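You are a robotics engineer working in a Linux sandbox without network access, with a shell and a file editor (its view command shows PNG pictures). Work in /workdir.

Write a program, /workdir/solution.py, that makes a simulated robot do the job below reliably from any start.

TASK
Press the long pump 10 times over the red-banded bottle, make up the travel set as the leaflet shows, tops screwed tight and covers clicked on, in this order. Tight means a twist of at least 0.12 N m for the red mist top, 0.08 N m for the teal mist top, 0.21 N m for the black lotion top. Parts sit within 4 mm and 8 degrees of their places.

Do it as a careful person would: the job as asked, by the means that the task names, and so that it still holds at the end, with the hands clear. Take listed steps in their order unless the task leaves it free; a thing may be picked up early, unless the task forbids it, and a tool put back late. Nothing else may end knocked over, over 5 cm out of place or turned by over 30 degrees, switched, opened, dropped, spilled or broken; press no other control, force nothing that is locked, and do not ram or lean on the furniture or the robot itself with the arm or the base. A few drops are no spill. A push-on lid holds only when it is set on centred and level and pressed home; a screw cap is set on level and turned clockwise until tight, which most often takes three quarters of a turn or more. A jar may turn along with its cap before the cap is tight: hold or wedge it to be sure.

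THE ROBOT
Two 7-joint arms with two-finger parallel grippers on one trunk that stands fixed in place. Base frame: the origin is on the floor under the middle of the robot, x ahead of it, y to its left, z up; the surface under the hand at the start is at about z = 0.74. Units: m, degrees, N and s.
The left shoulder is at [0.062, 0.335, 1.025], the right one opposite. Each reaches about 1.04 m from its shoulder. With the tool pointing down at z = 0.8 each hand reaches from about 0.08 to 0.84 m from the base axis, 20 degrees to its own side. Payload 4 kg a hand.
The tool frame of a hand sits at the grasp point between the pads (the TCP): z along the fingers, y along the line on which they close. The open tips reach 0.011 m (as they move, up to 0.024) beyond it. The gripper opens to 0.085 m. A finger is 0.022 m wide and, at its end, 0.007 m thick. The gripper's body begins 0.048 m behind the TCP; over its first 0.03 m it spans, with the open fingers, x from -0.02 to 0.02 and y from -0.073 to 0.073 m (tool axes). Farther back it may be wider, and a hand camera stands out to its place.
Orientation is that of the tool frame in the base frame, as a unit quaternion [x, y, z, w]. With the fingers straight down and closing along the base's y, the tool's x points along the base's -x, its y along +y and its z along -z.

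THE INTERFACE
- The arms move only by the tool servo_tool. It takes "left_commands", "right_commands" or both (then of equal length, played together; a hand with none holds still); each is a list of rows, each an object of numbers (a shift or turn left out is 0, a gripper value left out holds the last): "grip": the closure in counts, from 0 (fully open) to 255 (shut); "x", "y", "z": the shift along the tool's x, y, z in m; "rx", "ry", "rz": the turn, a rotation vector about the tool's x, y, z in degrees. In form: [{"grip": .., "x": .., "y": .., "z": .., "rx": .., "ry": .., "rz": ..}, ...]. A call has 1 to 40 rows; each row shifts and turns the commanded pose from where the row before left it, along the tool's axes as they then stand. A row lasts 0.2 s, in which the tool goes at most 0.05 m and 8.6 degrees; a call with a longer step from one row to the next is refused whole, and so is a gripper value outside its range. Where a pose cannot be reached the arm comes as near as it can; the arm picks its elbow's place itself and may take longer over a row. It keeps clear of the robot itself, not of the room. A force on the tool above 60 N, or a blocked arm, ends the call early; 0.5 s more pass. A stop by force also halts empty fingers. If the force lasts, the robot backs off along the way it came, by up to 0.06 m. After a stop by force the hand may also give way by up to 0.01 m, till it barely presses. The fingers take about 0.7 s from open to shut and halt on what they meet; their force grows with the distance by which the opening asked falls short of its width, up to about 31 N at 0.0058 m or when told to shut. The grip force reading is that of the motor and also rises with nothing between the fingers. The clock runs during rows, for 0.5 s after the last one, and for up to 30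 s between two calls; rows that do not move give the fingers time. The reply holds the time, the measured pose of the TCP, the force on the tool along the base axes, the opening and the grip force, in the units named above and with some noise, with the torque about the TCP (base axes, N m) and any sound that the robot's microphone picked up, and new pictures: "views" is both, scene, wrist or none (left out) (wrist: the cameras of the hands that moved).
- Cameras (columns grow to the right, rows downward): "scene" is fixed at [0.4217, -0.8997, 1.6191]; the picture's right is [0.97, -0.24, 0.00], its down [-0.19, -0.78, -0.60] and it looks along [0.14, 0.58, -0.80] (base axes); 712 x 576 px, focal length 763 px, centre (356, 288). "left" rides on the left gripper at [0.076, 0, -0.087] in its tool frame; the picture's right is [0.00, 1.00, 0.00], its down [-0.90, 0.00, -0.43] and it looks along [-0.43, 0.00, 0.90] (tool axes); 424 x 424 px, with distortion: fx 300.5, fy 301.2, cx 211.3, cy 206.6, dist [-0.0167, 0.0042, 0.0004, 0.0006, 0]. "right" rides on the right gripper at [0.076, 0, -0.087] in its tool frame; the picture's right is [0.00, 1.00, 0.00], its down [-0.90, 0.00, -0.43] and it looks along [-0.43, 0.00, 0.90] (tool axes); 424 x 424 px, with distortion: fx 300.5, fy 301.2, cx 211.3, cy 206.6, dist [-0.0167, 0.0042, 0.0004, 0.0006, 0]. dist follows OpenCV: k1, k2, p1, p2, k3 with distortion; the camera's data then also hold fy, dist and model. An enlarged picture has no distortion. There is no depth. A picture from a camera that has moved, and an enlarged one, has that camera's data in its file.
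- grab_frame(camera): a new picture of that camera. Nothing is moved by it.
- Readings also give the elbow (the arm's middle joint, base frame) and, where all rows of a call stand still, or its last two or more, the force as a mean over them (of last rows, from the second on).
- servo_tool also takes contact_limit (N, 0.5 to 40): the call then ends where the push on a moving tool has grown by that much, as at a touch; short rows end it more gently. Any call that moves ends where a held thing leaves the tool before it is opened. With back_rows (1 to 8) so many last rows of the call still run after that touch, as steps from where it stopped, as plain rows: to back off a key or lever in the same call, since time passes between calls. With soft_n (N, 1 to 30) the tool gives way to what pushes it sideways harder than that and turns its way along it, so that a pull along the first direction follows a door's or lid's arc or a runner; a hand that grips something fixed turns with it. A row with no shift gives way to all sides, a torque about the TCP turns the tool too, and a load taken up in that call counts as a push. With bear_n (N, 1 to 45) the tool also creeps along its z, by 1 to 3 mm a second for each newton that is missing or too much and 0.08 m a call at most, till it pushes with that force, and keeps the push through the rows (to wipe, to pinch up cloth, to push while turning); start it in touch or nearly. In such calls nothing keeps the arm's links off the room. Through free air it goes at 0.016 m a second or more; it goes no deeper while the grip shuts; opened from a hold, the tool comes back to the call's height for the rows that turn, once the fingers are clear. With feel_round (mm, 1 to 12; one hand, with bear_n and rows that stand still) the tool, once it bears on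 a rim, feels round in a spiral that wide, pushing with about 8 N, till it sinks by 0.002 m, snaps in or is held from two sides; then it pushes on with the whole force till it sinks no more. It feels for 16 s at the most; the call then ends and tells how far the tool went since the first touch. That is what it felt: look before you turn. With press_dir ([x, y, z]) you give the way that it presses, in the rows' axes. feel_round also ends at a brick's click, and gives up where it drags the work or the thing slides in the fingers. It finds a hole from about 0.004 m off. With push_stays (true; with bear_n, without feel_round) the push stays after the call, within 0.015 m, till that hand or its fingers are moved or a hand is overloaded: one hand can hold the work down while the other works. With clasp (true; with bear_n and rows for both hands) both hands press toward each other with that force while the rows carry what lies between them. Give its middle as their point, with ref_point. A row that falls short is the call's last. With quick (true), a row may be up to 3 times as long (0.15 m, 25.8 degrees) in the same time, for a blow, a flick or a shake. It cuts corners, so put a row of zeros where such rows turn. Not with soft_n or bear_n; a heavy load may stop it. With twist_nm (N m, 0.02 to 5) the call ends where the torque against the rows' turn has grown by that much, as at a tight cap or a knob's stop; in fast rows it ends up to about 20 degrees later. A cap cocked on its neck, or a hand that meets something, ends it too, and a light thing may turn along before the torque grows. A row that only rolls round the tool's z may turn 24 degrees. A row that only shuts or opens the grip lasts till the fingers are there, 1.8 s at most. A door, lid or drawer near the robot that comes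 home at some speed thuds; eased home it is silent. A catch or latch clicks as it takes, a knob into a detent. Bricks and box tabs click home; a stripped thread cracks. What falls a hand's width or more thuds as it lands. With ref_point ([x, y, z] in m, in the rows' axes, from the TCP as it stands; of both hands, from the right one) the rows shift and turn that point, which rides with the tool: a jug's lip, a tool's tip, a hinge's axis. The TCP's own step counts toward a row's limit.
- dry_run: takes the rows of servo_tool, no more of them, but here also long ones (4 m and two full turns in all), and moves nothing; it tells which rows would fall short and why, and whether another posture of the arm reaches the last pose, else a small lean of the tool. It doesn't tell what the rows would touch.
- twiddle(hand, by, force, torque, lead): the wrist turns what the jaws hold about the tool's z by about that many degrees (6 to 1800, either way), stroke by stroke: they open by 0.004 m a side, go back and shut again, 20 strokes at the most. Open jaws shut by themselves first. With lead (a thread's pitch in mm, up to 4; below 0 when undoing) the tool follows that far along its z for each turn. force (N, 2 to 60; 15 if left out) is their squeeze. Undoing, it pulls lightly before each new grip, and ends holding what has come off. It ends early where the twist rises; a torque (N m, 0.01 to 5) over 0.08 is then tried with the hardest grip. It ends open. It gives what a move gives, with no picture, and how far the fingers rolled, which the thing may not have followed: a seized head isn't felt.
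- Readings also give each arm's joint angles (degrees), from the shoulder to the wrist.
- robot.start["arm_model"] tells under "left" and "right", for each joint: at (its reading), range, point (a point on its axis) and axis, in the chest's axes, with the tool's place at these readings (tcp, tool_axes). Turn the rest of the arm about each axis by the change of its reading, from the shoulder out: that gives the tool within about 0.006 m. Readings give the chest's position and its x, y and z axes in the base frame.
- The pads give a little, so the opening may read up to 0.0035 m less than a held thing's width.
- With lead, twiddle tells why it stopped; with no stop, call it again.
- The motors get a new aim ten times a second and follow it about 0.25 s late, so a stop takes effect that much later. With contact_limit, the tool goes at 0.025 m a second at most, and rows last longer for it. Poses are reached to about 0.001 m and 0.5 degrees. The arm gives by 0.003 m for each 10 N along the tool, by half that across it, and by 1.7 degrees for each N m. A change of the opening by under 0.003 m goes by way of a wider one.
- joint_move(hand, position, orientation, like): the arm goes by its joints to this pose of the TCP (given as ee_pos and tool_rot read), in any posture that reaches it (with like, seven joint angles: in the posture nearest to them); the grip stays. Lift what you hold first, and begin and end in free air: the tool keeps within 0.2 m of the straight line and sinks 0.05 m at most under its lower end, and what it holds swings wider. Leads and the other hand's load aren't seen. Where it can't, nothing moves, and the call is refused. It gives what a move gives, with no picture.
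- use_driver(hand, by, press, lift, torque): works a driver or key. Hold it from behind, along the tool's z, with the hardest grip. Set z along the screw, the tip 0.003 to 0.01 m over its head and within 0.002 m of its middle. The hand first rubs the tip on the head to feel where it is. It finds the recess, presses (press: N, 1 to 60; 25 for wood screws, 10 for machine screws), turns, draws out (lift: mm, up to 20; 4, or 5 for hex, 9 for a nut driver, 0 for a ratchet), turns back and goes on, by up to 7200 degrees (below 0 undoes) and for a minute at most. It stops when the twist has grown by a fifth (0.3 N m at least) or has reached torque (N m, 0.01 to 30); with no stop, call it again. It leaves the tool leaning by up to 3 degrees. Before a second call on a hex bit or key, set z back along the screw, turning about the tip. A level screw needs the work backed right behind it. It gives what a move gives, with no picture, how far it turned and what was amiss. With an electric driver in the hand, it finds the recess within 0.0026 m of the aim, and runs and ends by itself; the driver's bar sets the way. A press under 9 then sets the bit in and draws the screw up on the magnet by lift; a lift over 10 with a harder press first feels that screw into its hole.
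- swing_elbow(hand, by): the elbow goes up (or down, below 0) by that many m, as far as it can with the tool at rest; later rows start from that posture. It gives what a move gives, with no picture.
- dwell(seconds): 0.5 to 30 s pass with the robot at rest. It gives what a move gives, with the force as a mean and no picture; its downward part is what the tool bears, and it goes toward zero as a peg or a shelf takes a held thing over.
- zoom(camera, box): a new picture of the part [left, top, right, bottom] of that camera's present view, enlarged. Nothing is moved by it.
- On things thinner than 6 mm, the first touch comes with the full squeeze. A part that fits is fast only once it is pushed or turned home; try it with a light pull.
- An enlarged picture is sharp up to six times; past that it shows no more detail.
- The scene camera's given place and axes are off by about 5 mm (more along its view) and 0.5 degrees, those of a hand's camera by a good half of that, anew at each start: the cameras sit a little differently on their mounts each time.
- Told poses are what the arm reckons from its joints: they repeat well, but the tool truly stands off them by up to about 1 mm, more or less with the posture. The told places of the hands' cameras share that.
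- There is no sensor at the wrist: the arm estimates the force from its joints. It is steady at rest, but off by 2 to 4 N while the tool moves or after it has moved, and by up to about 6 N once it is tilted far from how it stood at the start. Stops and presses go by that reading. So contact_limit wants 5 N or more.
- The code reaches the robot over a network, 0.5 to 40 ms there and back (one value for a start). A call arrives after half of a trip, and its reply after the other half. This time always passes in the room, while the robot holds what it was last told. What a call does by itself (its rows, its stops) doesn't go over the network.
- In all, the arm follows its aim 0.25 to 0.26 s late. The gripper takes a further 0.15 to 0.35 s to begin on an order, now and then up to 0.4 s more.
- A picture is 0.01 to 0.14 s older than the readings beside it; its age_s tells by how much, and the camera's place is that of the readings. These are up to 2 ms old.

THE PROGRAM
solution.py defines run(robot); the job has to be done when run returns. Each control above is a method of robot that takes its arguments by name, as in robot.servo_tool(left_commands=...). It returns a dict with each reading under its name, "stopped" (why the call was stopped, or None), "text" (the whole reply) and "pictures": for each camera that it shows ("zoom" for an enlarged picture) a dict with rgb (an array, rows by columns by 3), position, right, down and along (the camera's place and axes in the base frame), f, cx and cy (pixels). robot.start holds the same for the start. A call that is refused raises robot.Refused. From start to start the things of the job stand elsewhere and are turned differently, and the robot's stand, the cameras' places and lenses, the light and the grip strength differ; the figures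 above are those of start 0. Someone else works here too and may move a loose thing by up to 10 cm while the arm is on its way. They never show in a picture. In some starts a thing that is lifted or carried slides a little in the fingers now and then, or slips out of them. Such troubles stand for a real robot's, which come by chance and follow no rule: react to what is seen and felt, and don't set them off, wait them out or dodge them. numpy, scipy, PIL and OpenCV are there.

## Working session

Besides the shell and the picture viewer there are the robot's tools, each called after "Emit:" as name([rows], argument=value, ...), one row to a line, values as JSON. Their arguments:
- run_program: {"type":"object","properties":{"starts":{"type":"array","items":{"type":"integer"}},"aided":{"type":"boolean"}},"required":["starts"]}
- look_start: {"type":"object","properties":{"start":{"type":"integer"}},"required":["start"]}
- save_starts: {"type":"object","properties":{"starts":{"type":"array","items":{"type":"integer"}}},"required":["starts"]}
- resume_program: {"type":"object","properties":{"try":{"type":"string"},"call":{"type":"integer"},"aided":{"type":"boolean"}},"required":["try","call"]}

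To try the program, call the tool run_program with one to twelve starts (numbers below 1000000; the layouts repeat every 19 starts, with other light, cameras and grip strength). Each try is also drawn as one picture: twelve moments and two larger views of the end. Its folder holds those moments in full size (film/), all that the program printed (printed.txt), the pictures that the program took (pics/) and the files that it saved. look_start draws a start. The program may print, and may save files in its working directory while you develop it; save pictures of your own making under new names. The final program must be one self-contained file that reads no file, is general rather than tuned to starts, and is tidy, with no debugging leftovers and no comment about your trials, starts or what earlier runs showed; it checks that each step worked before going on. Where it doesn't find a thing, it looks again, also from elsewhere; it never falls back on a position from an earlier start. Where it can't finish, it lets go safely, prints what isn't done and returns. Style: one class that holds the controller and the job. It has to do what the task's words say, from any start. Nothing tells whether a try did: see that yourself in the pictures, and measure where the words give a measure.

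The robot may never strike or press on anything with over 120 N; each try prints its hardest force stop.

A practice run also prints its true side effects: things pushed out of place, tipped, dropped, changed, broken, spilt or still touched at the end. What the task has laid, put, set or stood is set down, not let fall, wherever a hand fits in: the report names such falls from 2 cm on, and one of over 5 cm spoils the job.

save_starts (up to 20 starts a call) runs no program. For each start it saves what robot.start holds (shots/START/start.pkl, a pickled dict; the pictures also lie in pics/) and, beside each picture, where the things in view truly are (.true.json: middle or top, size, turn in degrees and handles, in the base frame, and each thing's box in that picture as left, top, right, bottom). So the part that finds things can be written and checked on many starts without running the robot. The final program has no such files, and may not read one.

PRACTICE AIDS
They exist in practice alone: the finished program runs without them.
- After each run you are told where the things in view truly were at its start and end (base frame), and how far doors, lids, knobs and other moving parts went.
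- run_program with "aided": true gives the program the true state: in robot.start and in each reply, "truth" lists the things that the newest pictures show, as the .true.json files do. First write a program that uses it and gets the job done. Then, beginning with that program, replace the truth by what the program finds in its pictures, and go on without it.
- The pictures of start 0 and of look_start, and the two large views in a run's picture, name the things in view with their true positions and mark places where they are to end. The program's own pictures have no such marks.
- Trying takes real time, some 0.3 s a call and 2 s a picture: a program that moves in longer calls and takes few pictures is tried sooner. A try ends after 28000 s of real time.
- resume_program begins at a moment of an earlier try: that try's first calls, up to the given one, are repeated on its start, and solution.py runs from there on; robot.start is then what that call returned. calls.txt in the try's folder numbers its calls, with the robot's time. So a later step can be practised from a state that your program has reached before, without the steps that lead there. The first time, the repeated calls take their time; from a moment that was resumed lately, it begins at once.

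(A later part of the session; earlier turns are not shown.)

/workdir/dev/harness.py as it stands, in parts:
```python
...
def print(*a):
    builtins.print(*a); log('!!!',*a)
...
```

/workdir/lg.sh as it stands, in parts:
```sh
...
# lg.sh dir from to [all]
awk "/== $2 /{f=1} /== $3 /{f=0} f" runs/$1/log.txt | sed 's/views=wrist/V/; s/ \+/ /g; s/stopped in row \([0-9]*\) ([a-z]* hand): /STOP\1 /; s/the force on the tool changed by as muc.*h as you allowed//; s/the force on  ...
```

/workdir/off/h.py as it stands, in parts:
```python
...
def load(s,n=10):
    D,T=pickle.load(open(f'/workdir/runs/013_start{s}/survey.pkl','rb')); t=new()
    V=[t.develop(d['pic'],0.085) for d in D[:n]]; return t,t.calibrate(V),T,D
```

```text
truly, at the start (base frame, m): long pump middle [0.741, -0.533, 0.94], slid to -0.0 (shut 0.0, open 0.02); red-banded bottle middle [0.486, -0.503, 0.785], turned -96.0 degrees; bamboo caddy middle [0.487, -0.347, 0.755], turned 120.0 degrees; teal-banded bottle middle [0.672, -0.459, 0.785], turned 108.0 degrees; black-banded bottle middle [0.758, -0.406, 0.785], turned -21.0 degrees; balm jar middle [0.734, -0.693, 0.762], turned 160.0 degrees; red mist top middle [0.729, -0.251, 0.794], turned 168.0 degrees; red cover middle [0.612, -0.227, 0.754], turned -12.0 degrees; teal mist top middle [0.72, -0.298, 0.794], turned 168.0 degrees; teal cover middle [0.644, -0.168, 0.754], turned -12.0 degrees; black lotion top middle [0.739, -0.204, 0.793], turned 168.0 degrees; red arcade button middle [0.57, -0.015, 0.754], turned 0.0 degrees; blue arcade button middle [0.57, -0.075, 0.754], turned 0.0 degrees; red arcade button middle [0.63, -0.015, 0.754], turned 0.0 degrees; yellow arcade button middle [0.63, -0.075, 0.754], turned 0.0 degrees
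truly, at the end (base frame, m): long pump middle [0.741, -0.533, 0.94], slid to -0.0 (shut 0.0, open 0.02); red-banded bottle middle [0.486, -0.503, 0.785], turned -96.0 degrees; bamboo caddy middle [0.487, -0.347, 0.755], turned 120.0 degrees; teal-banded bottle middle [0.672, -0.459, 0.785], turned 108.0 degrees; black-banded bottle middle [0.758, -0.406, 0.785], turned -21.0 degrees; balm jar middle [0.734, -0.693, 0.762], turned 160.0 degrees; red mist top middle [0.729, -0.251, 0.794], turned 168.0 degrees; red cover middle [0.612, -0.227, 0.754], turned -12.0 degrees; teal mist top middle [0.72, -0.298, 0.794], turned 168.0 degrees; teal cover middle [0.644, -0.168, 0.754], turned -12.0 degrees; black lotion top middle [0.739, -0.204, 0.793], turned 168.0 degrees; long-spouted pump top middle [0.749, -0.544, 0.829], turned -146.0 degrees; teal mist button middle [0.72, -0.298, 0.851], slid to -0.0 (shut 0.0, open 0.005); red mist button middle [0.729, -0.251, 0.851], slid to -0.0 (shut 0.0, open 0.005); round sanitiser bottle middle [0.749, -0.544, 0.819], turned -146.0 degrees; black lotion pump middle [0.734, -0.203, 0.851], slid to -0.0 (shut 0.0, open 0.006)
truly, parts that move: long pump slides from 0 (shut) to 20 (open) mm: -0 at the start, -0 to -0 on the way, -0 at the end; teal mist button slides from 0 (shut) to 5 (open) mm: -0 at the start, -0 to -0 on the way, -0 at the end; red mist button slides from 0 (shut) to 5 (open) mm: -0 at the start, -0 to -0 on the way, -0 at the end; black lotion pump slides from 0 (shut) to 6 (open) mm: -0 at the start, -0 to -0 on the way, -0 at the end
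looking over the table: the right hand fell short: None
looking over the table: the right hand fell short: None
looking over the table: the right hand fell short: None
looking over the table: the right hand fell short: None
looking over the table: the right hand fell short: None
looking over the table: the right hand fell short: None
Not done: looking over the table, filling the red bottle, placing the caddy, the red bottle, the teal bottle, the black bottle, bringing the left hand in, setting on the red top, tightening the red top, setting on the teal top, tightening the teal top, setting on the black top, tightening the black top, taking the left hand away, turning the lotion spout, the red cover, the teal cover, the jar

start 7: the program crashed; ended at 33 s after 23 calls; force stops 0; side effects: none; picture: runs/020_start7/film.png
truly, at the start (base frame, m): long pump middle [0.732, -0.672, 0.94], slid to -0.0 (shut 0.0, open 0.02); red-banded bottle middle [0.471, -0.539, 0.785], turned 139.0 degrees; bamboo caddy middle [0.613, -0.447, 0.755], turned -89.0 degrees; teal-banded bottle middle [0.527, -0.559, 0.785], turned -79.0 degrees; black-banded bottle middle [0.609, -0.613, 0.785], turned -122.0 degrees; balm jar middle [0.721, -0.527, 0.762], turned -161.0 degrees; red mist top middle [0.722, -0.308, 0.794], turned 175.0 degrees; red cover middle [0.603, -0.297, 0.754], turned -5.0 degrees; teal mist top middle [0.718, -0.355, 0.794], turned 175.0 degrees; teal cover middle [0.629, -0.234, 0.754], turned -5.0 degrees; black lotion top middle [0.727, -0.26, 0.793], turned 175.0 degrees; red arcade button middle [0.57, -0.065, 0.754], turned 0.0 degrees; blue arcade button middle [0.57, -0.125, 0.754], turned 0.0 degrees; red arcade button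 middle [0.63, -0.065, 0.754], turned 0.0 degrees; yellow arcade button middle [0.63, -0.125, 0.754], turned 0.0 degrees
truly, at the end (base frame, m): long pump middle [0.732, -0.672, 0.94], slid to -0.0 (shut 0.0, open 0.02); red-banded bottle middle [0.471, -0.539, 0.785], turned 139.0 degrees; bamboo caddy middle [0.613, -0.447, 0.755], turned -89.0 degrees; teal-banded bottle middle [0.527, -0.559, 0.785], turned -79.0 degrees; black-banded bottle middle [0.609, -0.613, 0.785], turned -122.0 degrees; balm jar middle [0.721, -0.527, 0.762], turned -161.0 degrees; red mist top middle [0.722, -0.308, 0.794], turned 175.0 degrees; red cover middle [0.603, -0.297, 0.754], turned -5.0 degrees; teal mist top middle [0.718, -0.355, 0.794], turned 175.0 degrees; teal cover middle [0.629, -0.234, 0.754], turned -5.0 degrees; black lotion top middle [0.727, -0.26, 0.793], turned 175.0 degrees; teal mist button middle [0.718, -0.355, 0.851], slid to -0.0 (shut 0.0, open 0.005); red mist button middle [0.722, -0.308, 0.851], slid to -0.0 (shut 0.0, open 0.005); black lotion pump middle [0.721, -0.259, 0.851], slid to -0.0 (shut 0.0, open 0.006); drying stand middle [0.722, -0.308, 0.78], turned -95.0 degrees; long-spouted pump top middle [0.734, -0.686, 0.829], turned -169.0 degrees
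truly, parts that move: long pump slides from 0 (shut) to 20 (open) mm: -0 at the start, -0 to -0 on the way, -0 at the end; teal mist button slides from 0 (shut) to 5 (open) mm: -0 at the start, -0 to -0 on the way, -0 at the end; red mist button slides from 0 (shut) to 5 (open) mm: -0 at the start, -0 to -0 on the way, -0 at the end; black lotion pump slides from 0 (shut) to 6 (open) mm: -0 at the start, -0 to -0 on the way, -0 at the end
Traceback (most recent call last):
  File "solution.py", line 1396, in run
    try: job.work()
         ~~~~~~~~^^
  File "solution.py", line 1280, in work
    step()
    ~~~~^^
  File "solution.py", line 1386, in go
    try: step()
         ~~~~^^
  File "solution.py", line 987, in survey
    self.spot(name, views, WORK_MIDDLE, WORK_HALF)
    ~~~~~~~~~^^^^^^^^^^^^^^^^^^^^^^^^^^^^^^^^^^^^^
  File "solution.py", line 1353, in spot
    s.fits=[]; ok=super().spot(name,views,centre,half); log('    spot',ok,'fit %.2f'%max(s.fits or [0]),s.err(name) or name); return ok
                  ~~~~~~~~~~~~^^^^^^^^^^^^^^^^^^^^^^^^
  File "solution.py", line 721, in spot
    shapes = [self.shapes[name]] + [self.shapes['neck']] * (kind == 'bottle' and np.max(half) < 0.02)
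                                   ~~~~~~~~~~~~~~~~~~~~~~^~~~~~~~~~~~~~~~~~~~~~~~~~~~~~~~~~~~~~~~~~~~
TypeError: can't multiply sequence by non-int of type 'numpy.bool'

start 8: the program crashed; ended at 33 s after 23 calls; force stops 0; side effects: none; picture: runs/020_start8/film.png
truly, at the start (base frame, m): long pump middle [0.759, -0.52, 0.94], slid to -0.0 (shut 0.0, open 0.02); red-banded bottle middle [0.54, -0.412, 0.785], turned -156.0 degrees; bamboo caddy middle [0.611, -0.325, 0.755], turned -91.0 degrees; teal-banded bottle middle [0.774, -0.286, 0.785], turned -105.0 degrees; black-banded bottle middle [0.478, -0.245, 0.785], turned -72.0 degrees; balm jar middle [0.719, -0.352, 0.762], turned -167.0 degrees; red mist top middle [0.71, -0.164, 0.794], turned -179.0 degrees; red cover middle [0.59, -0.165, 0.754], turned 1.0 degrees; teal mist top middle [0.711, -0.212, 0.794], turned -179.0 degrees; teal cover middle [0.609, -0.1, 0.754], turned 1.0 degrees; black lotion top middle [0.71, -0.116, 0.793], turned -179.0 degrees; blue arcade button middle [0.57, -0.025, 0.754], turned 0.0 degrees; red arcade button middle [0.57, 0.035, 0.754], turned 0.0 degrees; black lotion pump middle [0.704, -0.116, 0.851], slid to -0.0 (shut 0.0, open 0.006); yellow arcade button middle [0.63, -0.025, 0.754], turned 0.0 degrees; red arcade button middle [0.63, 0.035, 0.754], turned 0.0 degrees
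truly, at the end (base frame, m): long pump middle [0.759, -0.52, 0.94], slid to -0.0 (shut 0.0, open 0.02); red-banded bottle middle [0.54, -0.412, 0.785], turned -156.0 degrees; bamboo caddy middle [0.611, -0.325, 0.755], turned -91.0 degrees; teal-banded bottle middle [0.774, -0.286, 0.785], turned -105.0 degrees; black-banded bottle middle [0.478, -0.245, 0.785], turned -72.0 degrees; red mist top middle [0.71, -0.164, 0.794], turned -179.0 degrees; red cover middle [0.59, -0.165, 0.754], turned 1.0 degrees; teal mist top middle [0.711, -0.212, 0.794], turned -179.0 degrees; teal cover middle [0.609, -0.1, 0.754], turned 1.0 degrees; black lotion top middle [0.71, -0.116, 0.793], turned -179.0 degrees; long-spouted pump top middle [0.77, -0.529, 0.829], turned -132.0 degrees; round sanitiser bottle middle [0.77, -0.529, 0.819], turned -132.0 degrees; teal mist button middle [0.711, -0.212, 0.851], slid to -0.0 (shut 0.0, open 0.005); red mist button middle [0.71, -0.164, 0.851], slid to -0.0 (shut 0.0, open 0.005); travel set leaflet middle [0.955, -0.337, 0.873], turned -90.0 degrees; black lotion pump middle [0.704, -0.116, 0.851], slid to -0.0 (shut 0.0, open 0.006)
truly, parts that move: long pump slides from 0 (shut) to 20 (open) mm: -0 at the start, -0 to -0 on the way, -0 at the end; black lotion pump slides from 0 (shut) to 6 (open) mm: -0 at the start, -0 to -0 on the way, -0 at the end; teal mist button slides from 0 (shut) to 5 (open) mm: -0 at the start, -0 to -0 on the way, -0 at the end; red mist button slides from 0 (shut) to 5 (open) mm: -0 at the start, -0 to -0 on the way, -0 at the end
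Traceback (most recent call last):
  File "solution.py", line 1396, in run
    try: job.work()
         ~~~~~~~~^^
  File "solution.py", line 1280, in work
    step()
    ~~~~^^
  File "solution.py", line 1386, in go
    try: step()
         ~~~~^^
  File "solution.py", line 987, in survey
    self.spot(name, views, WORK_MIDDLE, WORK_HALF)
    ~~~~~~~~~^^^^^^^^^^^^^^^^^^^^^^^^^^^^^^^^^^^^^
  File "solution.py", line 1353, in spot
    s.fits=[]; ok=super().spot(name,views,centre,half); log('    spot',ok,'fit %.2f'%max(s.fits or [0]),s.err(name) or name); return ok
                  ~~~~~~~~~~~~^^^^^^^^^^^^^^^^^^^^^^^^
  File "solution.py", line 721, in spot
    shapes = [self.shapes[name]] + [self.shapes['neck']] * (kind == 'bottle' and np.max(half) < 0.02)
                                   ~~~~~~~~~~~~~~~~~~~~~~^~~~~~~~~~~~~~~~~~~~~~~~~~~~~~~~~~~~~~~~~~~~
TypeError: can't multiply sequence by non-int of type 'numpy.bool'

start 9: the program crashed; ended at 35 s after 23 calls; force stops 0; side effects: none; picture: runs/020_start9/film.png
truly, at the start (base frame, m): long pump middle [0.682, -0.54, 0.94], slid to -0.0 (shut 0.0, open 0.02); red-banded bottle middle [0.669, -0.656, 0.785], turned 36.0 degrees; bamboo caddy middle [0.695, -0.35, 0.755], turned -3.0 degrees; teal-banded bottle middle [0.565, -0.487, 0.785], turned -168.0 degrees; black-banded bottle middle [0.524, -0.407, 0.785], turned 89.0 degrees; balm jar middle [0.478, -0.558, 0.762], turned 89.0 degrees; red mist top middle [0.677, -0.188, 0.794], turned -169.0 degrees; red cover middle [0.559, -0.212, 0.754], turned 11.0 degrees; teal mist top middle [0.686, -0.235, 0.794], turned -169.0 degrees; teal cover middle [0.566, -0.144, 0.754], turned 11.0 degrees; black lotion top middle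 [0.667, -0.141, 0.793], turned -169.0 degrees; black lotion pump middle [0.662, -0.142, 0.851], slid to -0.0 (shut 0.0, open 0.006); long-spouted pump top middle [0.691, -0.551, 0.829], turned -143.0 degrees; red mist button middle [0.677, -0.188, 0.851], slid to -0.0 (shut 0.0, open 0.005); blue arcade button middle [0.57, -0.025, 0.754], turned 0.0 degrees; teal mist button middle [0.686, -0.235, 0.851], slid to -0.0 (shut 0.0, open 0.005)
truly, at the end (base frame, m): long pump middle [0.682, -0.54, 0.94], slid to -0.0 (shut 0.0, open 0.02); red-banded bottle middle [0.669, -0.656, 0.785], turned 36.0 degrees; bamboo caddy middle [0.695, -0.35, 0.755], turned -3.0 degrees; teal-banded bottle middle [0.565, -0.487, 0.785], turned -168.0 degrees; black-banded bottle middle [0.524, -0.407, 0.785], turned 89.0 degrees; balm jar middle [0.478, -0.558, 0.762], turned 89.0 degrees; red mist top middle [0.677, -0.188, 0.794], turned -169.0 degrees; red cover middle [0.559, -0.212, 0.754], turned 11.0 degrees; teal mist top middle [0.686, -0.235, 0.794], turned -169.0 degrees; teal cover middle [0.566, -0.144, 0.754], turned 11.0 degrees; black lotion top middle [0.667, -0.141, 0.793], turned -169.0 degrees; long-spouted pump top middle [0.691, -0.551, 0.829], turned -143.0 degrees; teal mist button middle [0.686, -0.235, 0.851], slid to -0.0 (shut 0.0, open 0.005); round sanitiser bottle middle [0.691, -0.551, 0.819], turned -143.0 degrees; red mist button middle [0.677, -0.188, 0.851], slid to -0.0 (shut 0.0, open 0.005); black lotion pump middle [0.662, -0.142, 0.851], slid to -0.0 (shut 0.0, open 0.006)
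truly, parts that move: long pump slides from 0 (shut) to 20 (open) mm: -0 at the start, -0 to -0 on the way, -0 at the end; black lotion pump slides from 0 (shut) to 6 (open) mm: -0 at the start, -0 to -0 on the way, -0 at the end; red mist button slides from 0 (shut) to 5 (open) mm: -0 at the start, -0 to -0 on the way, -0 at the end; teal mist button slides from 0 (shut) to 5 (open) mm: -0 at the start, -0 to -0 on the way, -0 at the end
Traceback (most recent call last):
  File "solution.py", line 1396, in run
    try: job.work()
         ~~~~~~~~^^
  File "solution.py", line 1280, in work
    step()
    ~~~~^^
  File "solution.py", line 1386, in go
    try: step()
         ~~~~^^
  File "solution.py", line 987, in survey
    self.spot(name, views, WORK_MIDDLE, WORK_HALF)
    ~~~~~~~~~^^^^^^^^^^^^^^^^^^^^^^^^^^^^^^^^^^^^^
  File "solution.py", line 1353, in spot
    s.fits=[]; ok=super().spot(name,views,centre,half); log('    spot',ok,'fit %.2f'%max(s.fits or [0]),s.err(name) or name); return ok
                  ~~~~~~~~~~~~^^^^^^^^^^^^^^^^^^^^^^^^
  File "solution.py", line 721, in spot
    shapes = [self.shapes[name]] + [self.shapes['neck']] * (kind == 'bottle' and np.max(half) < 0.02)
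                                   ~~~~~~~~~~~~~~~~~~~~~~^~~~~~~~~~~~~~~~~~~~~~~~~~~~~~~~~~~~~~~~~~~~
TypeError: can't multiply sequence by non-int of type 'numpy.bool'

start 10: the program crashed; ended at 35 s after 23 calls; force stops 0; side effects: none; picture: runs/020_start10/film.png
truly, at the start (base frame, m): long pump middle [0.743, -0.581, 0.94], slid to -0.0 (shut 0.0, open 0.02); red-banded bottle middle [0.753, -0.369, 0.785], turned -172.0 degrees; bamboo caddy middle [0.612, -0.376, 0.755], turned -84.0 degrees; teal-banded bottle middle [0.502, -0.37, 0.785], turned -124.0 degrees; black-banded bottle middle [0.702, -0.393, 0.785], turned -94.0 degrees; balm jar middle [0.509, -0.455, 0.762], turned -21.0 degrees; red mist top middle [0.701, -0.135, 0.794], turned -174.0 degrees; red cover middle [0.582, -0.147, 0.754], turned 6.0 degrees; teal mist top middle [0.706, -0.183, 0.794], turned -174.0 degrees; teal cover middle [0.595, -0.08, 0.754], turned 6.0 degrees; black lotion top middle [0.697, -0.087, 0.793], turned -174.0 degrees
truly, at the end (base frame, m): long pump middle [0.743, -0.581, 0.94], slid to -0.0 (shut 0.0, open 0.02); red-banded bottle middle [0.753, -0.369, 0.785], turned -172.0 degrees; bamboo caddy middle [0.612, -0.376, 0.755], turned -84.0 degrees; teal-banded bottle middle [0.502, -0.37, 0.785], turned -124.0 degrees; black-banded bottle middle [0.702, -0.393, 0.785], turned -94.0 degrees; balm jar middle [0.509, -0.455, 0.762], turned -21.0 degrees; red mist top middle [0.701, -0.135, 0.794], turned -174.0 degrees; red cover middle [0.582, -0.147, 0.754], turned 6.0 degrees; teal mist top middle [0.706, -0.183, 0.794], turned -174.0 degrees; teal cover middle [0.595, -0.08, 0.754], turned 6.0 degrees; black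 lotion top middle [0.697, -0.087, 0.793], turned -174.0 degrees; long-spouted pump top middle [0.752, -0.592, 0.829], turned -141.0 degrees; round sanitiser bottle middle [0.752, -0.592, 0.819], turned -141.0 degrees; teal mist button middle [0.706, -0.183, 0.851], slid to -0.0 (shut 0.0, open 0.005); red mist button middle [0.701, -0.135, 0.851], slid to -0.0 (shut 0.0, open 0.005); travel set leaflet middle [0.908, -0.252, 0.873], turned -97.0 degrees
truly, parts that move: long pump slides from 0 (shut) to 20 (open) mm: -0 at the start, -0 to -0 on the way, -0 at the end; teal mist button slides from 0 (shut) to 5 (open) mm: -0 at the start, -0 to -0 on the way, -0 at the end; red mist button slides from 0 (shut) to 5 (open) mm: -0 at the start, -0 to -0 on the way, -0 at the end; black lotion pump slides from 0 (shut) to 6 (open) mm: -0 at the start, -0 to -0 on the way, -0 at the end
Traceback (most recent call last):
  File "solution.py", line 1396, in run
    try: job.work()
         ~~~~~~~~^^
  File "solution.py", line 1280, in work
    step()
    ~~~~^^
  File "solution.py", line 1386, in go
    try: step()
         ~~~~^^
  File "solution.py", line 987, in survey
    self.spot(name, views, WORK_MIDDLE, WORK_HALF)
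    ~~~~~~~~~^^^^^^^^^^^^^^^^^^^^^^^^^^^^^^^^^^^^^
  File "solution.py", line 1353, in spot
    s.fits=[]; ok=super().spot(name,views,centre,half); log('    spot',ok,'fit %.2f'%max(s.fits or [0]),s.err(name) or name); return ok
                  ~~~~~~~~~~~~^^^^^^^^^^^^^^^^^^^^^^^^
  File "solution.py", line 721, in spot
    shapes = [self.shapes[name]] + [self.shapes['neck']] * (kind == 'bottle' and np.max(half) < 0.02)
                                   ~~~~~~~~~~~~~~~~~~~~~~^~~~~~~~~~~~~~~~~~~~~~~~~~~~~~~~~~~~~~~~~~~~
TypeError: can't multiply sequence by non-int of type 'numpy.bool'

start 11: the program crashed; ended at 35 s after 23 calls; force stops 0; side effects: none; picture: runs/020_start11/film.png
truly, at the start (base frame, m): long pump middle [0.751, -0.557, 0.94], slid to -0.0 (shut 0.0, open 0.02); red-banded bottle middle [0.613, -0.443, 0.785], turned 20.0 degrees; bamboo caddy middle [0.452, -0.343, 0.755], turned 160.0 degrees; teal-banded bottle middle [0.535, -0.582, 0.785], turned 11.0 degrees; black-banded bottle middle [0.789, -0.373, 0.785], turned 62.0 degrees; balm jar middle [0.512, -0.113, 0.762], turned 0.0 degrees; red mist top middle [0.721, -0.197, 0.794], turned 177.0 degrees; red cover middle [0.601, -0.19, 0.754], turned -3.0 degrees; teal mist top middle [0.718, -0.244, 0.794], turned 177.0 degrees; teal cover middle [0.625, -0.126, 0.754], turned -3.0 degrees; black lotion top middle [0.724, -0.149, 0.793], turned 177.0 degrees; black lotion pump middle [0.718, -0.148, 0.851], slid to -0.0 (shut 0.0, open 0.006); blue arcade button middle [0.57, -0.025, 0.754], turned 0.0 degrees; red mist button middle [0.721, -0.197, 0.851], slid to -0.0 (shut 0.0, open 0.005); red arcade button middle [0.57, 0.035, 0.754], turned 0.0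 degrees; yellow arcade button middle [0.63, -0.025, 0.754], turned 0.0 degrees
truly, at the end (base frame, m): long pump middle [0.751, -0.557, 0.94], slid to -0.0 (shut 0.0, open 0.02); red-banded bottle middle [0.613, -0.443, 0.785], turned 20.0 degrees; bamboo caddy middle [0.452, -0.343, 0.755], turned 160.0 degrees; teal-banded bottle middle [0.535, -0.582, 0.785], turned 11.0 degrees; black-banded bottle middle [0.789, -0.373, 0.785], turned 62.0 degrees; balm jar middle [0.512, -0.113, 0.762], turned 0.0 degrees; red mist top middle [0.721, -0.197, 0.794], turned 177.0 degrees; red cover middle [0.601, -0.19, 0.754], turned -3.0 degrees; teal mist top middle [0.718, -0.244, 0.794], turned 177.0 degrees; teal cover middle [0.625, -0.126, 0.754], turned -3.0 degrees; black lotion top middle [0.724, -0.149, 0.793], turned 177.0 degrees; long-spouted pump top middle [0.751, -0.571, 0.829], turned 179.0 degrees; teal mist button middle [0.718, -0.244, 0.851], slid to -0.0 (shut 0.0, open 0.005); round sanitiser bottle middle [0.751, -0.571, 0.819], turned 179.0 degrees; red mist button middle [0.721, -0.197, 0.851], slid to -0.0 (shut 0.0, open 0.005); black lotion pump middle [0.718, -0.148, 0.851], slid to -0.0 (shut 0.0, open 0.006)
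truly, parts that move: long pump slides from 0 (shut) to 20 (open) mm: -0 at the start, -0 to -0 on the way, -0 at the end; black lotion pump slides from 0 (shut) to 6 (open) mm: -0 at the start, -0 to -0 on the way, -0 at the end; red mist button slides from 0 (shut) to 5 (open) mm: -0 at the start, -0 to -0 on the way, -0 at the end; teal mist button slides from 0 (shut) to 5 (open) mm: -0 at the start, -0 to -0 on the way, -0 at the end
Traceback (most recent call last):
  File "solution.py", line 1396, in run
    try: job.work()
         ~~~~~~~~^^
  File "solution.py", line 1280, in work
    step()
    ~~~~^^
  File "solution.py", line 1386, in go
    try: step()
         ~~~~^^
  File "solution.py", line 987, in survey
    self.spot(name, views, WORK_MIDDLE, WORK_HALF)
    ~~~~~~~~~^^^^^^^^^^^^^^^^^^^^^^^^^^^^^^^^^^^^^
  File "solution.py", line 1353, in spot
    s.fits=[]; ok=super().spot(name,views,centre,half); log('    spot',ok,'fit %.2f'%max(s.fits or [0]),s.err(name) or name); return ok
                  ~~~~~~~~~~~~^^^^^^^^^^^^^^^^^^^^^^^^
  File "solution.py", line 721, in spot
    shapes = [self.shapes[name]] + [self.shapes['neck']] * (kind == 'bottle' and np.max(half) < 0.02)
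                                   ~~~~~~~~~~~~~~~~~~~~~~^~~~~~~~~~~~~~~~~~~~~~~~~~~~~~~~~~~~~~~~~~~~
TypeError: can't multiply sequence by non-int of type 'numpy.bool'
```

```bash
cd /workdir && cut -c1-200 runs/020_start6/log.txt | head -24; grep -h -E '^  #1[0-9] |^  #2[0-3] ' runs/020_start0/log.txt | cut -c1-190 | grep -v views
```

```text
== 0 looking over the table  call 0 clock 0.0
  #1 2.9 l12  [0.3989 0.4007 1.1499] y90.0 p-0.4 F [-0.4, 0.1, 0.4] Tz 0.04 g 0.0853 j [24, 4, 40, 84, -3, 93, 106]  
  #2 4.7 r5  [ 0.3594 -0.6     1.0599] y340.0 p10.0 F [0.1, -0.3, 1.1] Tz 0.05 g 0.0853 j [-169, -22, -98, 96, -30, 76, -125]  
  #3 5.4 r1 views=wrist [ 0.3594 -0.6001  1.0598] y340.0 p10.1 F [-0.8, -0.3, 0.9] Tz 0.15 g 0.0853 j [-169, -22, -98, 96, -30, 76, -125]  
  #4 7.2 r6  [ 0.5606 -0.52    1.0391] y360.0 p24.7 F [-0.6, -0.6, 0.7] Tz 0.09 g 0.0853 j [-167, -28, -114, 92, -48, 64, -117]  
  #5 7.9 r1 views=wrist [ 0.5606 -0.5198  1.0396] y360.0 p25.0 F [0.1, -1.3, 0.8] Tz 0.07 g 0.0853 j [-167, -28, -114, 92, -49, 64, -116]  
  #6 9.2 r4  [ 0.5389 -0.4005  1.0301] y10.0 p30.1 F [-0.2, -1.4, 0.5] Tz 0.05 g 0.0853 j [-147, -17, -113, 108, -47, 50, -114]  
  #7 9.9 r1 views=wrist [ 0.539  -0.4001  1.0301] y10.0 p30.1 F [0.3, -0.9, 0.7] Tz 0.06 g 0.0853 j [-147, -17, -113, 108, -47, 50, -114]  
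  #8 12.1 r8  [ 0.4806 -0.2598  1.0605] y70.0 p20.0 F [0.2, -0.3, 0.9] Tz 0.03 g 0.0853 j [-148, -17, -127, 93, -34, 79, -83]  
  #9 12.8 r1 views=wrist [ 0.4801 -0.2599  1.0608] y70.0 p19.9 F [-0.2, -1.1, -0.2] Tz 0.02 g 0.0853 j [-148, -17, -127, 93, -34, 79, -83]  
  #10 14.2 r4  [ 0.5606 -0.3596  1.0497] y70.4 p25.0 F [0.5, -0.1, -0.1] Tz -0.06 g 0.0853 j [-169, -34, -124, 78, -50, 94, -65]  
  #11 14.9 r1 views=wrist [ 0.5606 -0.3598  1.0496] y70.2 p25.0 F [0.4, 0.8, 0.0] Tz -0.04 g 0.0853 j [-169, -33, -124, 78, -50, 93, -65]  
  #12 16.2 r3  [ 0.499  -0.4403  1.0498] y89.9 p24.8 F [1.2, 0.5, 0.5] Tz 0.1 g 0.0853 j [-175, -43, -106, 74, -54, 113, -30]  
  #13 16.9 r1 views=wrist [ 0.4992 -0.4395  1.0496] y90.0 p24.8 F [0.8, 1.0, 0.4] Tz 0.11 g 0.0853 j [-175, -43, -106, 74, -54, 113, -30]  
  #14 17.9 r11  [ 0.5025 -0.4438  1.052 ] y97.5 p23.9 F [0.3, -0.3, -0.5] Tz 0.02 g 0.0853 j [-176, -46, -102, 70, -55, 117, -23]  
   cpu 0.1
!!! looking over the table: the right hand fell short: None
== 0 looking over the table  call 14 clock 17.9
  #15 18.6 l1  [0.3997 0.4003 1.1497] y90.4 p-0.2 F [-0.9, 0.9, -0.9] Tz 0.0 g 0.0853 j [28, 5, 45, 84, -3, 93, 106]  
  #16 22.1 r15  [ 0.3598 -0.5999  1.061 ] y340.0 p9.7 F [-0.5, 0.5, 1.4] Tz 0.05 g 0.0853 j [-170, -42, -73, 96, -50, 95, -104]  
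  #17 22.8 r1 views=wrist [ 0.3601 -0.5999  1.0613] y340.1 p9.6 F [-0.2, -0.8, 1.0] Tz 0.05 g 0.0853 j [-170, -42, -73, 96, -50, 95, -104]  
  #18 24.6 r6  [ 0.5604 -0.5202  1.0406] y0.1 p24.8 F [0.3, -0.6, 1.9] Tz -0.03 g 0.0853 j [-161, -47, -83, 92, -71, 88, -104]  
  #19 25.3 r1 views=wrist [ 0.5605 -0.5199  1.0403] y0.0 p25.0 F [1.1, -0.4, 1.8] Tz -0.02 g 0.0853 j [-161, -47, -83, 92, -71, 88, -104]  
  #20 26.6 r4  [ 0.5398 -0.3996  1.0303] y10.0 p30.4 F [0.5, 0.4, 1.3] Tz -0.09 g 0.0853 j [-140, -44, -76, 108, -73, 83, -95]  
  #10 12.2 r4  [ 0.5603 -0.3604  1.0493] y69.8 p25.2 F [0.2, 0.4, -1.3] Tz 0.21 g 0.0852 j [7, 28, 42, 81, -43, 86, -72]  
  #12 14.0 r3  [ 0.5003 -0.4399  1.0511] y90.1 p25.2 F [2.3, -0.3, -0.9] Tz 0.25 g 0.0852 j [-7, 30, 38, 76, -36, 98, -46]  
  #14 17.5 r11  [ 0.5403 -0.4997  1.0803] y175.2 p14.9 F [0.0, -0.9, -1.8] Tz 0.14 g 0.0852 j [-9, 41, 24, 44, -10, 112, 22]  
  #16 19.6 r4  [ 0.5602 -0.3602  1.0795] y189.9 p15.0 F [0.4, -0.5, -0.4] Tz 0.21 g 0.0852 j [6, 39, 20, 46, -7, 110, 19]  
  #18 23.0 r11  [ 0.4393 -0.0606  1.0491] y270.1 p0.4 F [3.3, -1.9, -0.8] Tz 0.14 g 0.0852 j [35, 22, -1, 78, 0, 80, 54]  
  #20 26.6 r11  [ 0.561  -0.4799  1.0701] y270.1 p19.8 F [1.6, 0.0, -1.1] Tz 0.05 g 0.0852 j [2, 27, 12, 71, 15, 80, 96]  
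  #22 28.6 r4  [ 0.6808 -0.4201  1.04  ] y285.0 p24.9 F [0.4, 0.2, -0.7] Tz 0.03 g 0.0852 j [7, 41, 8, 53, 19, 81, 102]  
```

```bash
cd /workdir && python3 - <<'E'
import pickle,glob,numpy as np
for d in sorted(glob.glob('shots/*'),key=lambda s:int(s.split('/')[1])):
    s=pickle.load(open(d+'/start.pkl','rb'))
    print(d,np.round(s['right_ee_pos'],2),np.round(s['right_joint angles']).astype(int),np.round(s['right_elbow'],2),'|',np.round(s['left_ee_pos'],2),np.round(s['left_joint angles']).astype(int))
print([ (j['range']) for j in s['arm_model']['right']['joints']] if 'joints' in s['arm_model']['right'] else s['arm_model']['right'])
E
for s in 0 1 2 3 4 5 7 8 9 10 11; do grep -h -E '^  #(2|14|22) ' runs/020_start$s/log.txt | sed 's/.* j //' | tr '\n' ' '; echo; done
```

```text
shots/0 [ 0.44 -0.44  1.13] [  32   17   68   80  -16   94 -146] [ 0.17 -0.27  1.43] | [0.4  0.43 1.14] [  22    5   43   86   -3   91 -159]
shots/1 [ 0.43 -0.44  1.11] [  37   17   73   86  -16   89 -144] [ 0.17 -0.26  1.43] | [ 0.37 -0.05  1.11] [ 58  25  14  64  -6  92 135]
shots/2 [ 0.37 -0.4   1.19] [   0    1   13   79    0  100 -167] [ 0.07 -0.34  1.45] | [ 0.46 -0.02  1.19] [ 42  35   1  30  -1 114 139]
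shots/3 [ 0.27 -0.37  1.24] [ -74  -16  -38   80  -10  112 -147] [ 0.02 -0.22  1.43] | [ 0.46 -0.01  1.17] [ 40  33  -2  40   1 108 139]
shots/4 [ 0.3  -0.45  1.19] [ -54   -5  -24   85   -2  100 -150] [ 0.03 -0.3   1.44] | [0.4  0.42 1.17] [  19    5   39   79   -3   97 -161]
shots/5 [ 0.41 -0.48  1.15] [  27   13   66   80  -12   95 -143] [ 0.15 -0.29  1.43] | [ 0.38 -0.02  1.23] [ 42  27 -14  37   7 116 129]
shots/6 [ 0.32 -0.44  1.13] [-114  -16  -67   94  -15   92 -133] [ 0.1  -0.21  1.43] | [ 0.37 -0.04  1.11] [ 58  24  14  64  -6  92 135]
shots/7 [ 0.31 -0.45  1.13] [ -98  -10  -58   94   -8   91 -140] [ 0.06 -0.25  1.44] | [ 0.46 -0.04  1.16] [ 42  36   0  35   0 109 137]
shots/8 [ 0.34 -0.42  1.2 ] [ -18   -2    1   80    0  101 -161] [ 0.05 -0.33  1.45] | [ 0.38 -0.03  1.11] [ 46  23  -4  67   2  91 130]
shots/9 [ 0.42 -0.44  1.16] [  32   14   66   76  -13   98 -149] [ 0.15 -0.28  1.43] | [ 0.46 -0.04  1.17] [ 44  37   5  29  -3 113 138]
shots/10 [ 0.39 -0.46  1.13] [   3    6   28   86   -3   89 -155] [ 0.1  -0.33  1.44] | [0.4  0.42 1.11] [101 -33  76  92  32  96 157]
shots/11 [ 0.34 -0.42  1.21] [  -8   -1   10   77    0  104 -162] [ 0.05 -0.33  1.44] | [ 0.45 -0.09  1.11] [ 50  39   8  39  -5 102 136]
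shots/12 [ 0.41 -0.44  1.11] [  22    8   48   89   -6   86 -154] [ 0.12 -0.31  1.44] | [ 0.46 -0.01  1.18] [ 40  33  -2  36   1 111 140]
shots/13 [ 0.31 -0.44  1.2 ] [ -36   -4   -9   83   -1  101 -154] [ 0.03 -0.32  1.44] | [ 0.46 -0.01  1.16] [ 36  32 -11  42   6 106 137]
shots/14 [ 0.39 -0.49  1.16] [   5    8   37   79   -5   95 -149] [ 0.12 -0.33  1.44] | [ 0.37 -0.06  1.14] [ 51  27  -1  54   0  99 128]
shots/15 [ 0.34 -0.43  1.2 ] [ -20   -2    0   80    0  102 -160] [ 0.04 -0.33  1.45] | [ 0.37 -0.07  1.18] [ 53  29   3  43  -2 108 129]
shots/16 [ 0.34 -0.43  1.21] [ -15   -2    4   78    0  104 -160] [ 0.05 -0.33  1.45] | [0.38 0.   1.23] [ 40  24 -14  42   6 114 130]
shots/17 [ 0.42 -0.4   1.14] [  51   18   88   84  -19   95 -146] [ 0.16 -0.23  1.42] | [ 0.46 -0.05  1.15] [ 44  37   2  34  -1 109 137]
shots/18 [ 0.43 -0.51  1.11] [   7   16   45   80  -11   88 -143] [ 0.18 -0.32  1.43] | [ 0.38 -0.    1.24] [ 43  25  -6  38   3 117 132]
{'at': [7.32, 15.96, 45.27, 80.33, -11.27, 88.34, -142.87], 'range': [[-175.0, 175.0], [-126.0, 126.0], [-175.0, 175.0], [2.0, 145.0], [-175.0, 175.0], [-117.0, 117.0], [-175.0, 175.0]], 'point': [[0.06, -0.33, -0.1284], [0.0607, -0.3353, 0.0], [0.1189, -0.3343, 0.2023], [0.18, -0.3219, 0.4033], [0.3498, -0.4427, 0.3959], [0.4343, -0.5065, 0.3928], [0.4344, -0.5064, 0.2254]], 'axis': [[0.0, 0.0, 1.0], [-0.1275, 0.9918, 0.0], [-0.2728, -0.0351, -0.9614], [0.5877, 0.7851, -0.1954], [-0.7967, 0.6037, 0.0293], [0.6039, 0.797, -0.0001], [0.0004, -0.0002, 1.0]], 'slides': [False, False, False, False, False, False, False], 'tcp': [0.4343, -0.5063, 0.0833], 'tool_axes': [[-1.0, 0.0004, 0.0004], [0.0004, 1.0, 0.0002], [-0.0004, 0.0002, -1.0]]}
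[14, 13, 74, 99, -20, 70, -136]   [-9, 41, 24, 44, -10, 112, 22]   [7, 41, 8, 53, 19, 81, 102]   
[16, 14, 77, 99, -22, 71, -134]   [-8, 42, 27, 43, -12, 112, 23]   [8, 41, 11, 54, 17, 80, 103]   
[-20, 7, 30, 98, -9, 67, -148]   [-21, 41, -9, 42, 9, 111, 11]   [-6, 43, -25, 52, 42, 87, 91]   
[-74, 9, -34, 96, 2, 67, -159]   [-34, 49, -57, 42, 38, 118, -6]   [-19, 53, -66, 53, 72, 101, 81]   
[-59, 8, -15, 97, -2, 67, -155]   [-34, 49, -55, 41, 38, 117, -5]   [-18, 53, -66, 52, 73, 102, 81]   
[13, 12, 71, 99, -18, 70, -137]   [-9, 41, 22, 43, -9, 112, 21]   [6, 41, 6, 54, 21, 80, 101]   
[-93, 14, -60, 96, 10, 68, -168]   [-34, 48, -54, 42, 37, 117, -5]   [-18, 53, -65, 52, 72, 101, 81]   
[-32, 7, 15, 98, -7, 67, -150]   [-26, 42, -23, 42, 17, 112, 6]   [-13, 47, -42, 52, 54, 92, 86]   
[14, 12, 72, 99, -18, 70, -138]   [-9, 41, 24, 43, -10, 112, 22]   [7, 41, 8, 53, 19, 81, 102]   
[-12, 7, 39, 98, -10, 68, -147]   [-18, 41, 0, 42, 4, 112, 14]   [-3, 42, -15, 53, 35, 85, 94]   
[-24, 7, 25, 98, -8, 67, -149]   [-22, 42, -12, 42, 11, 112, 10]   [-8, 44, -29, 52, 45, 88, 90]   
```

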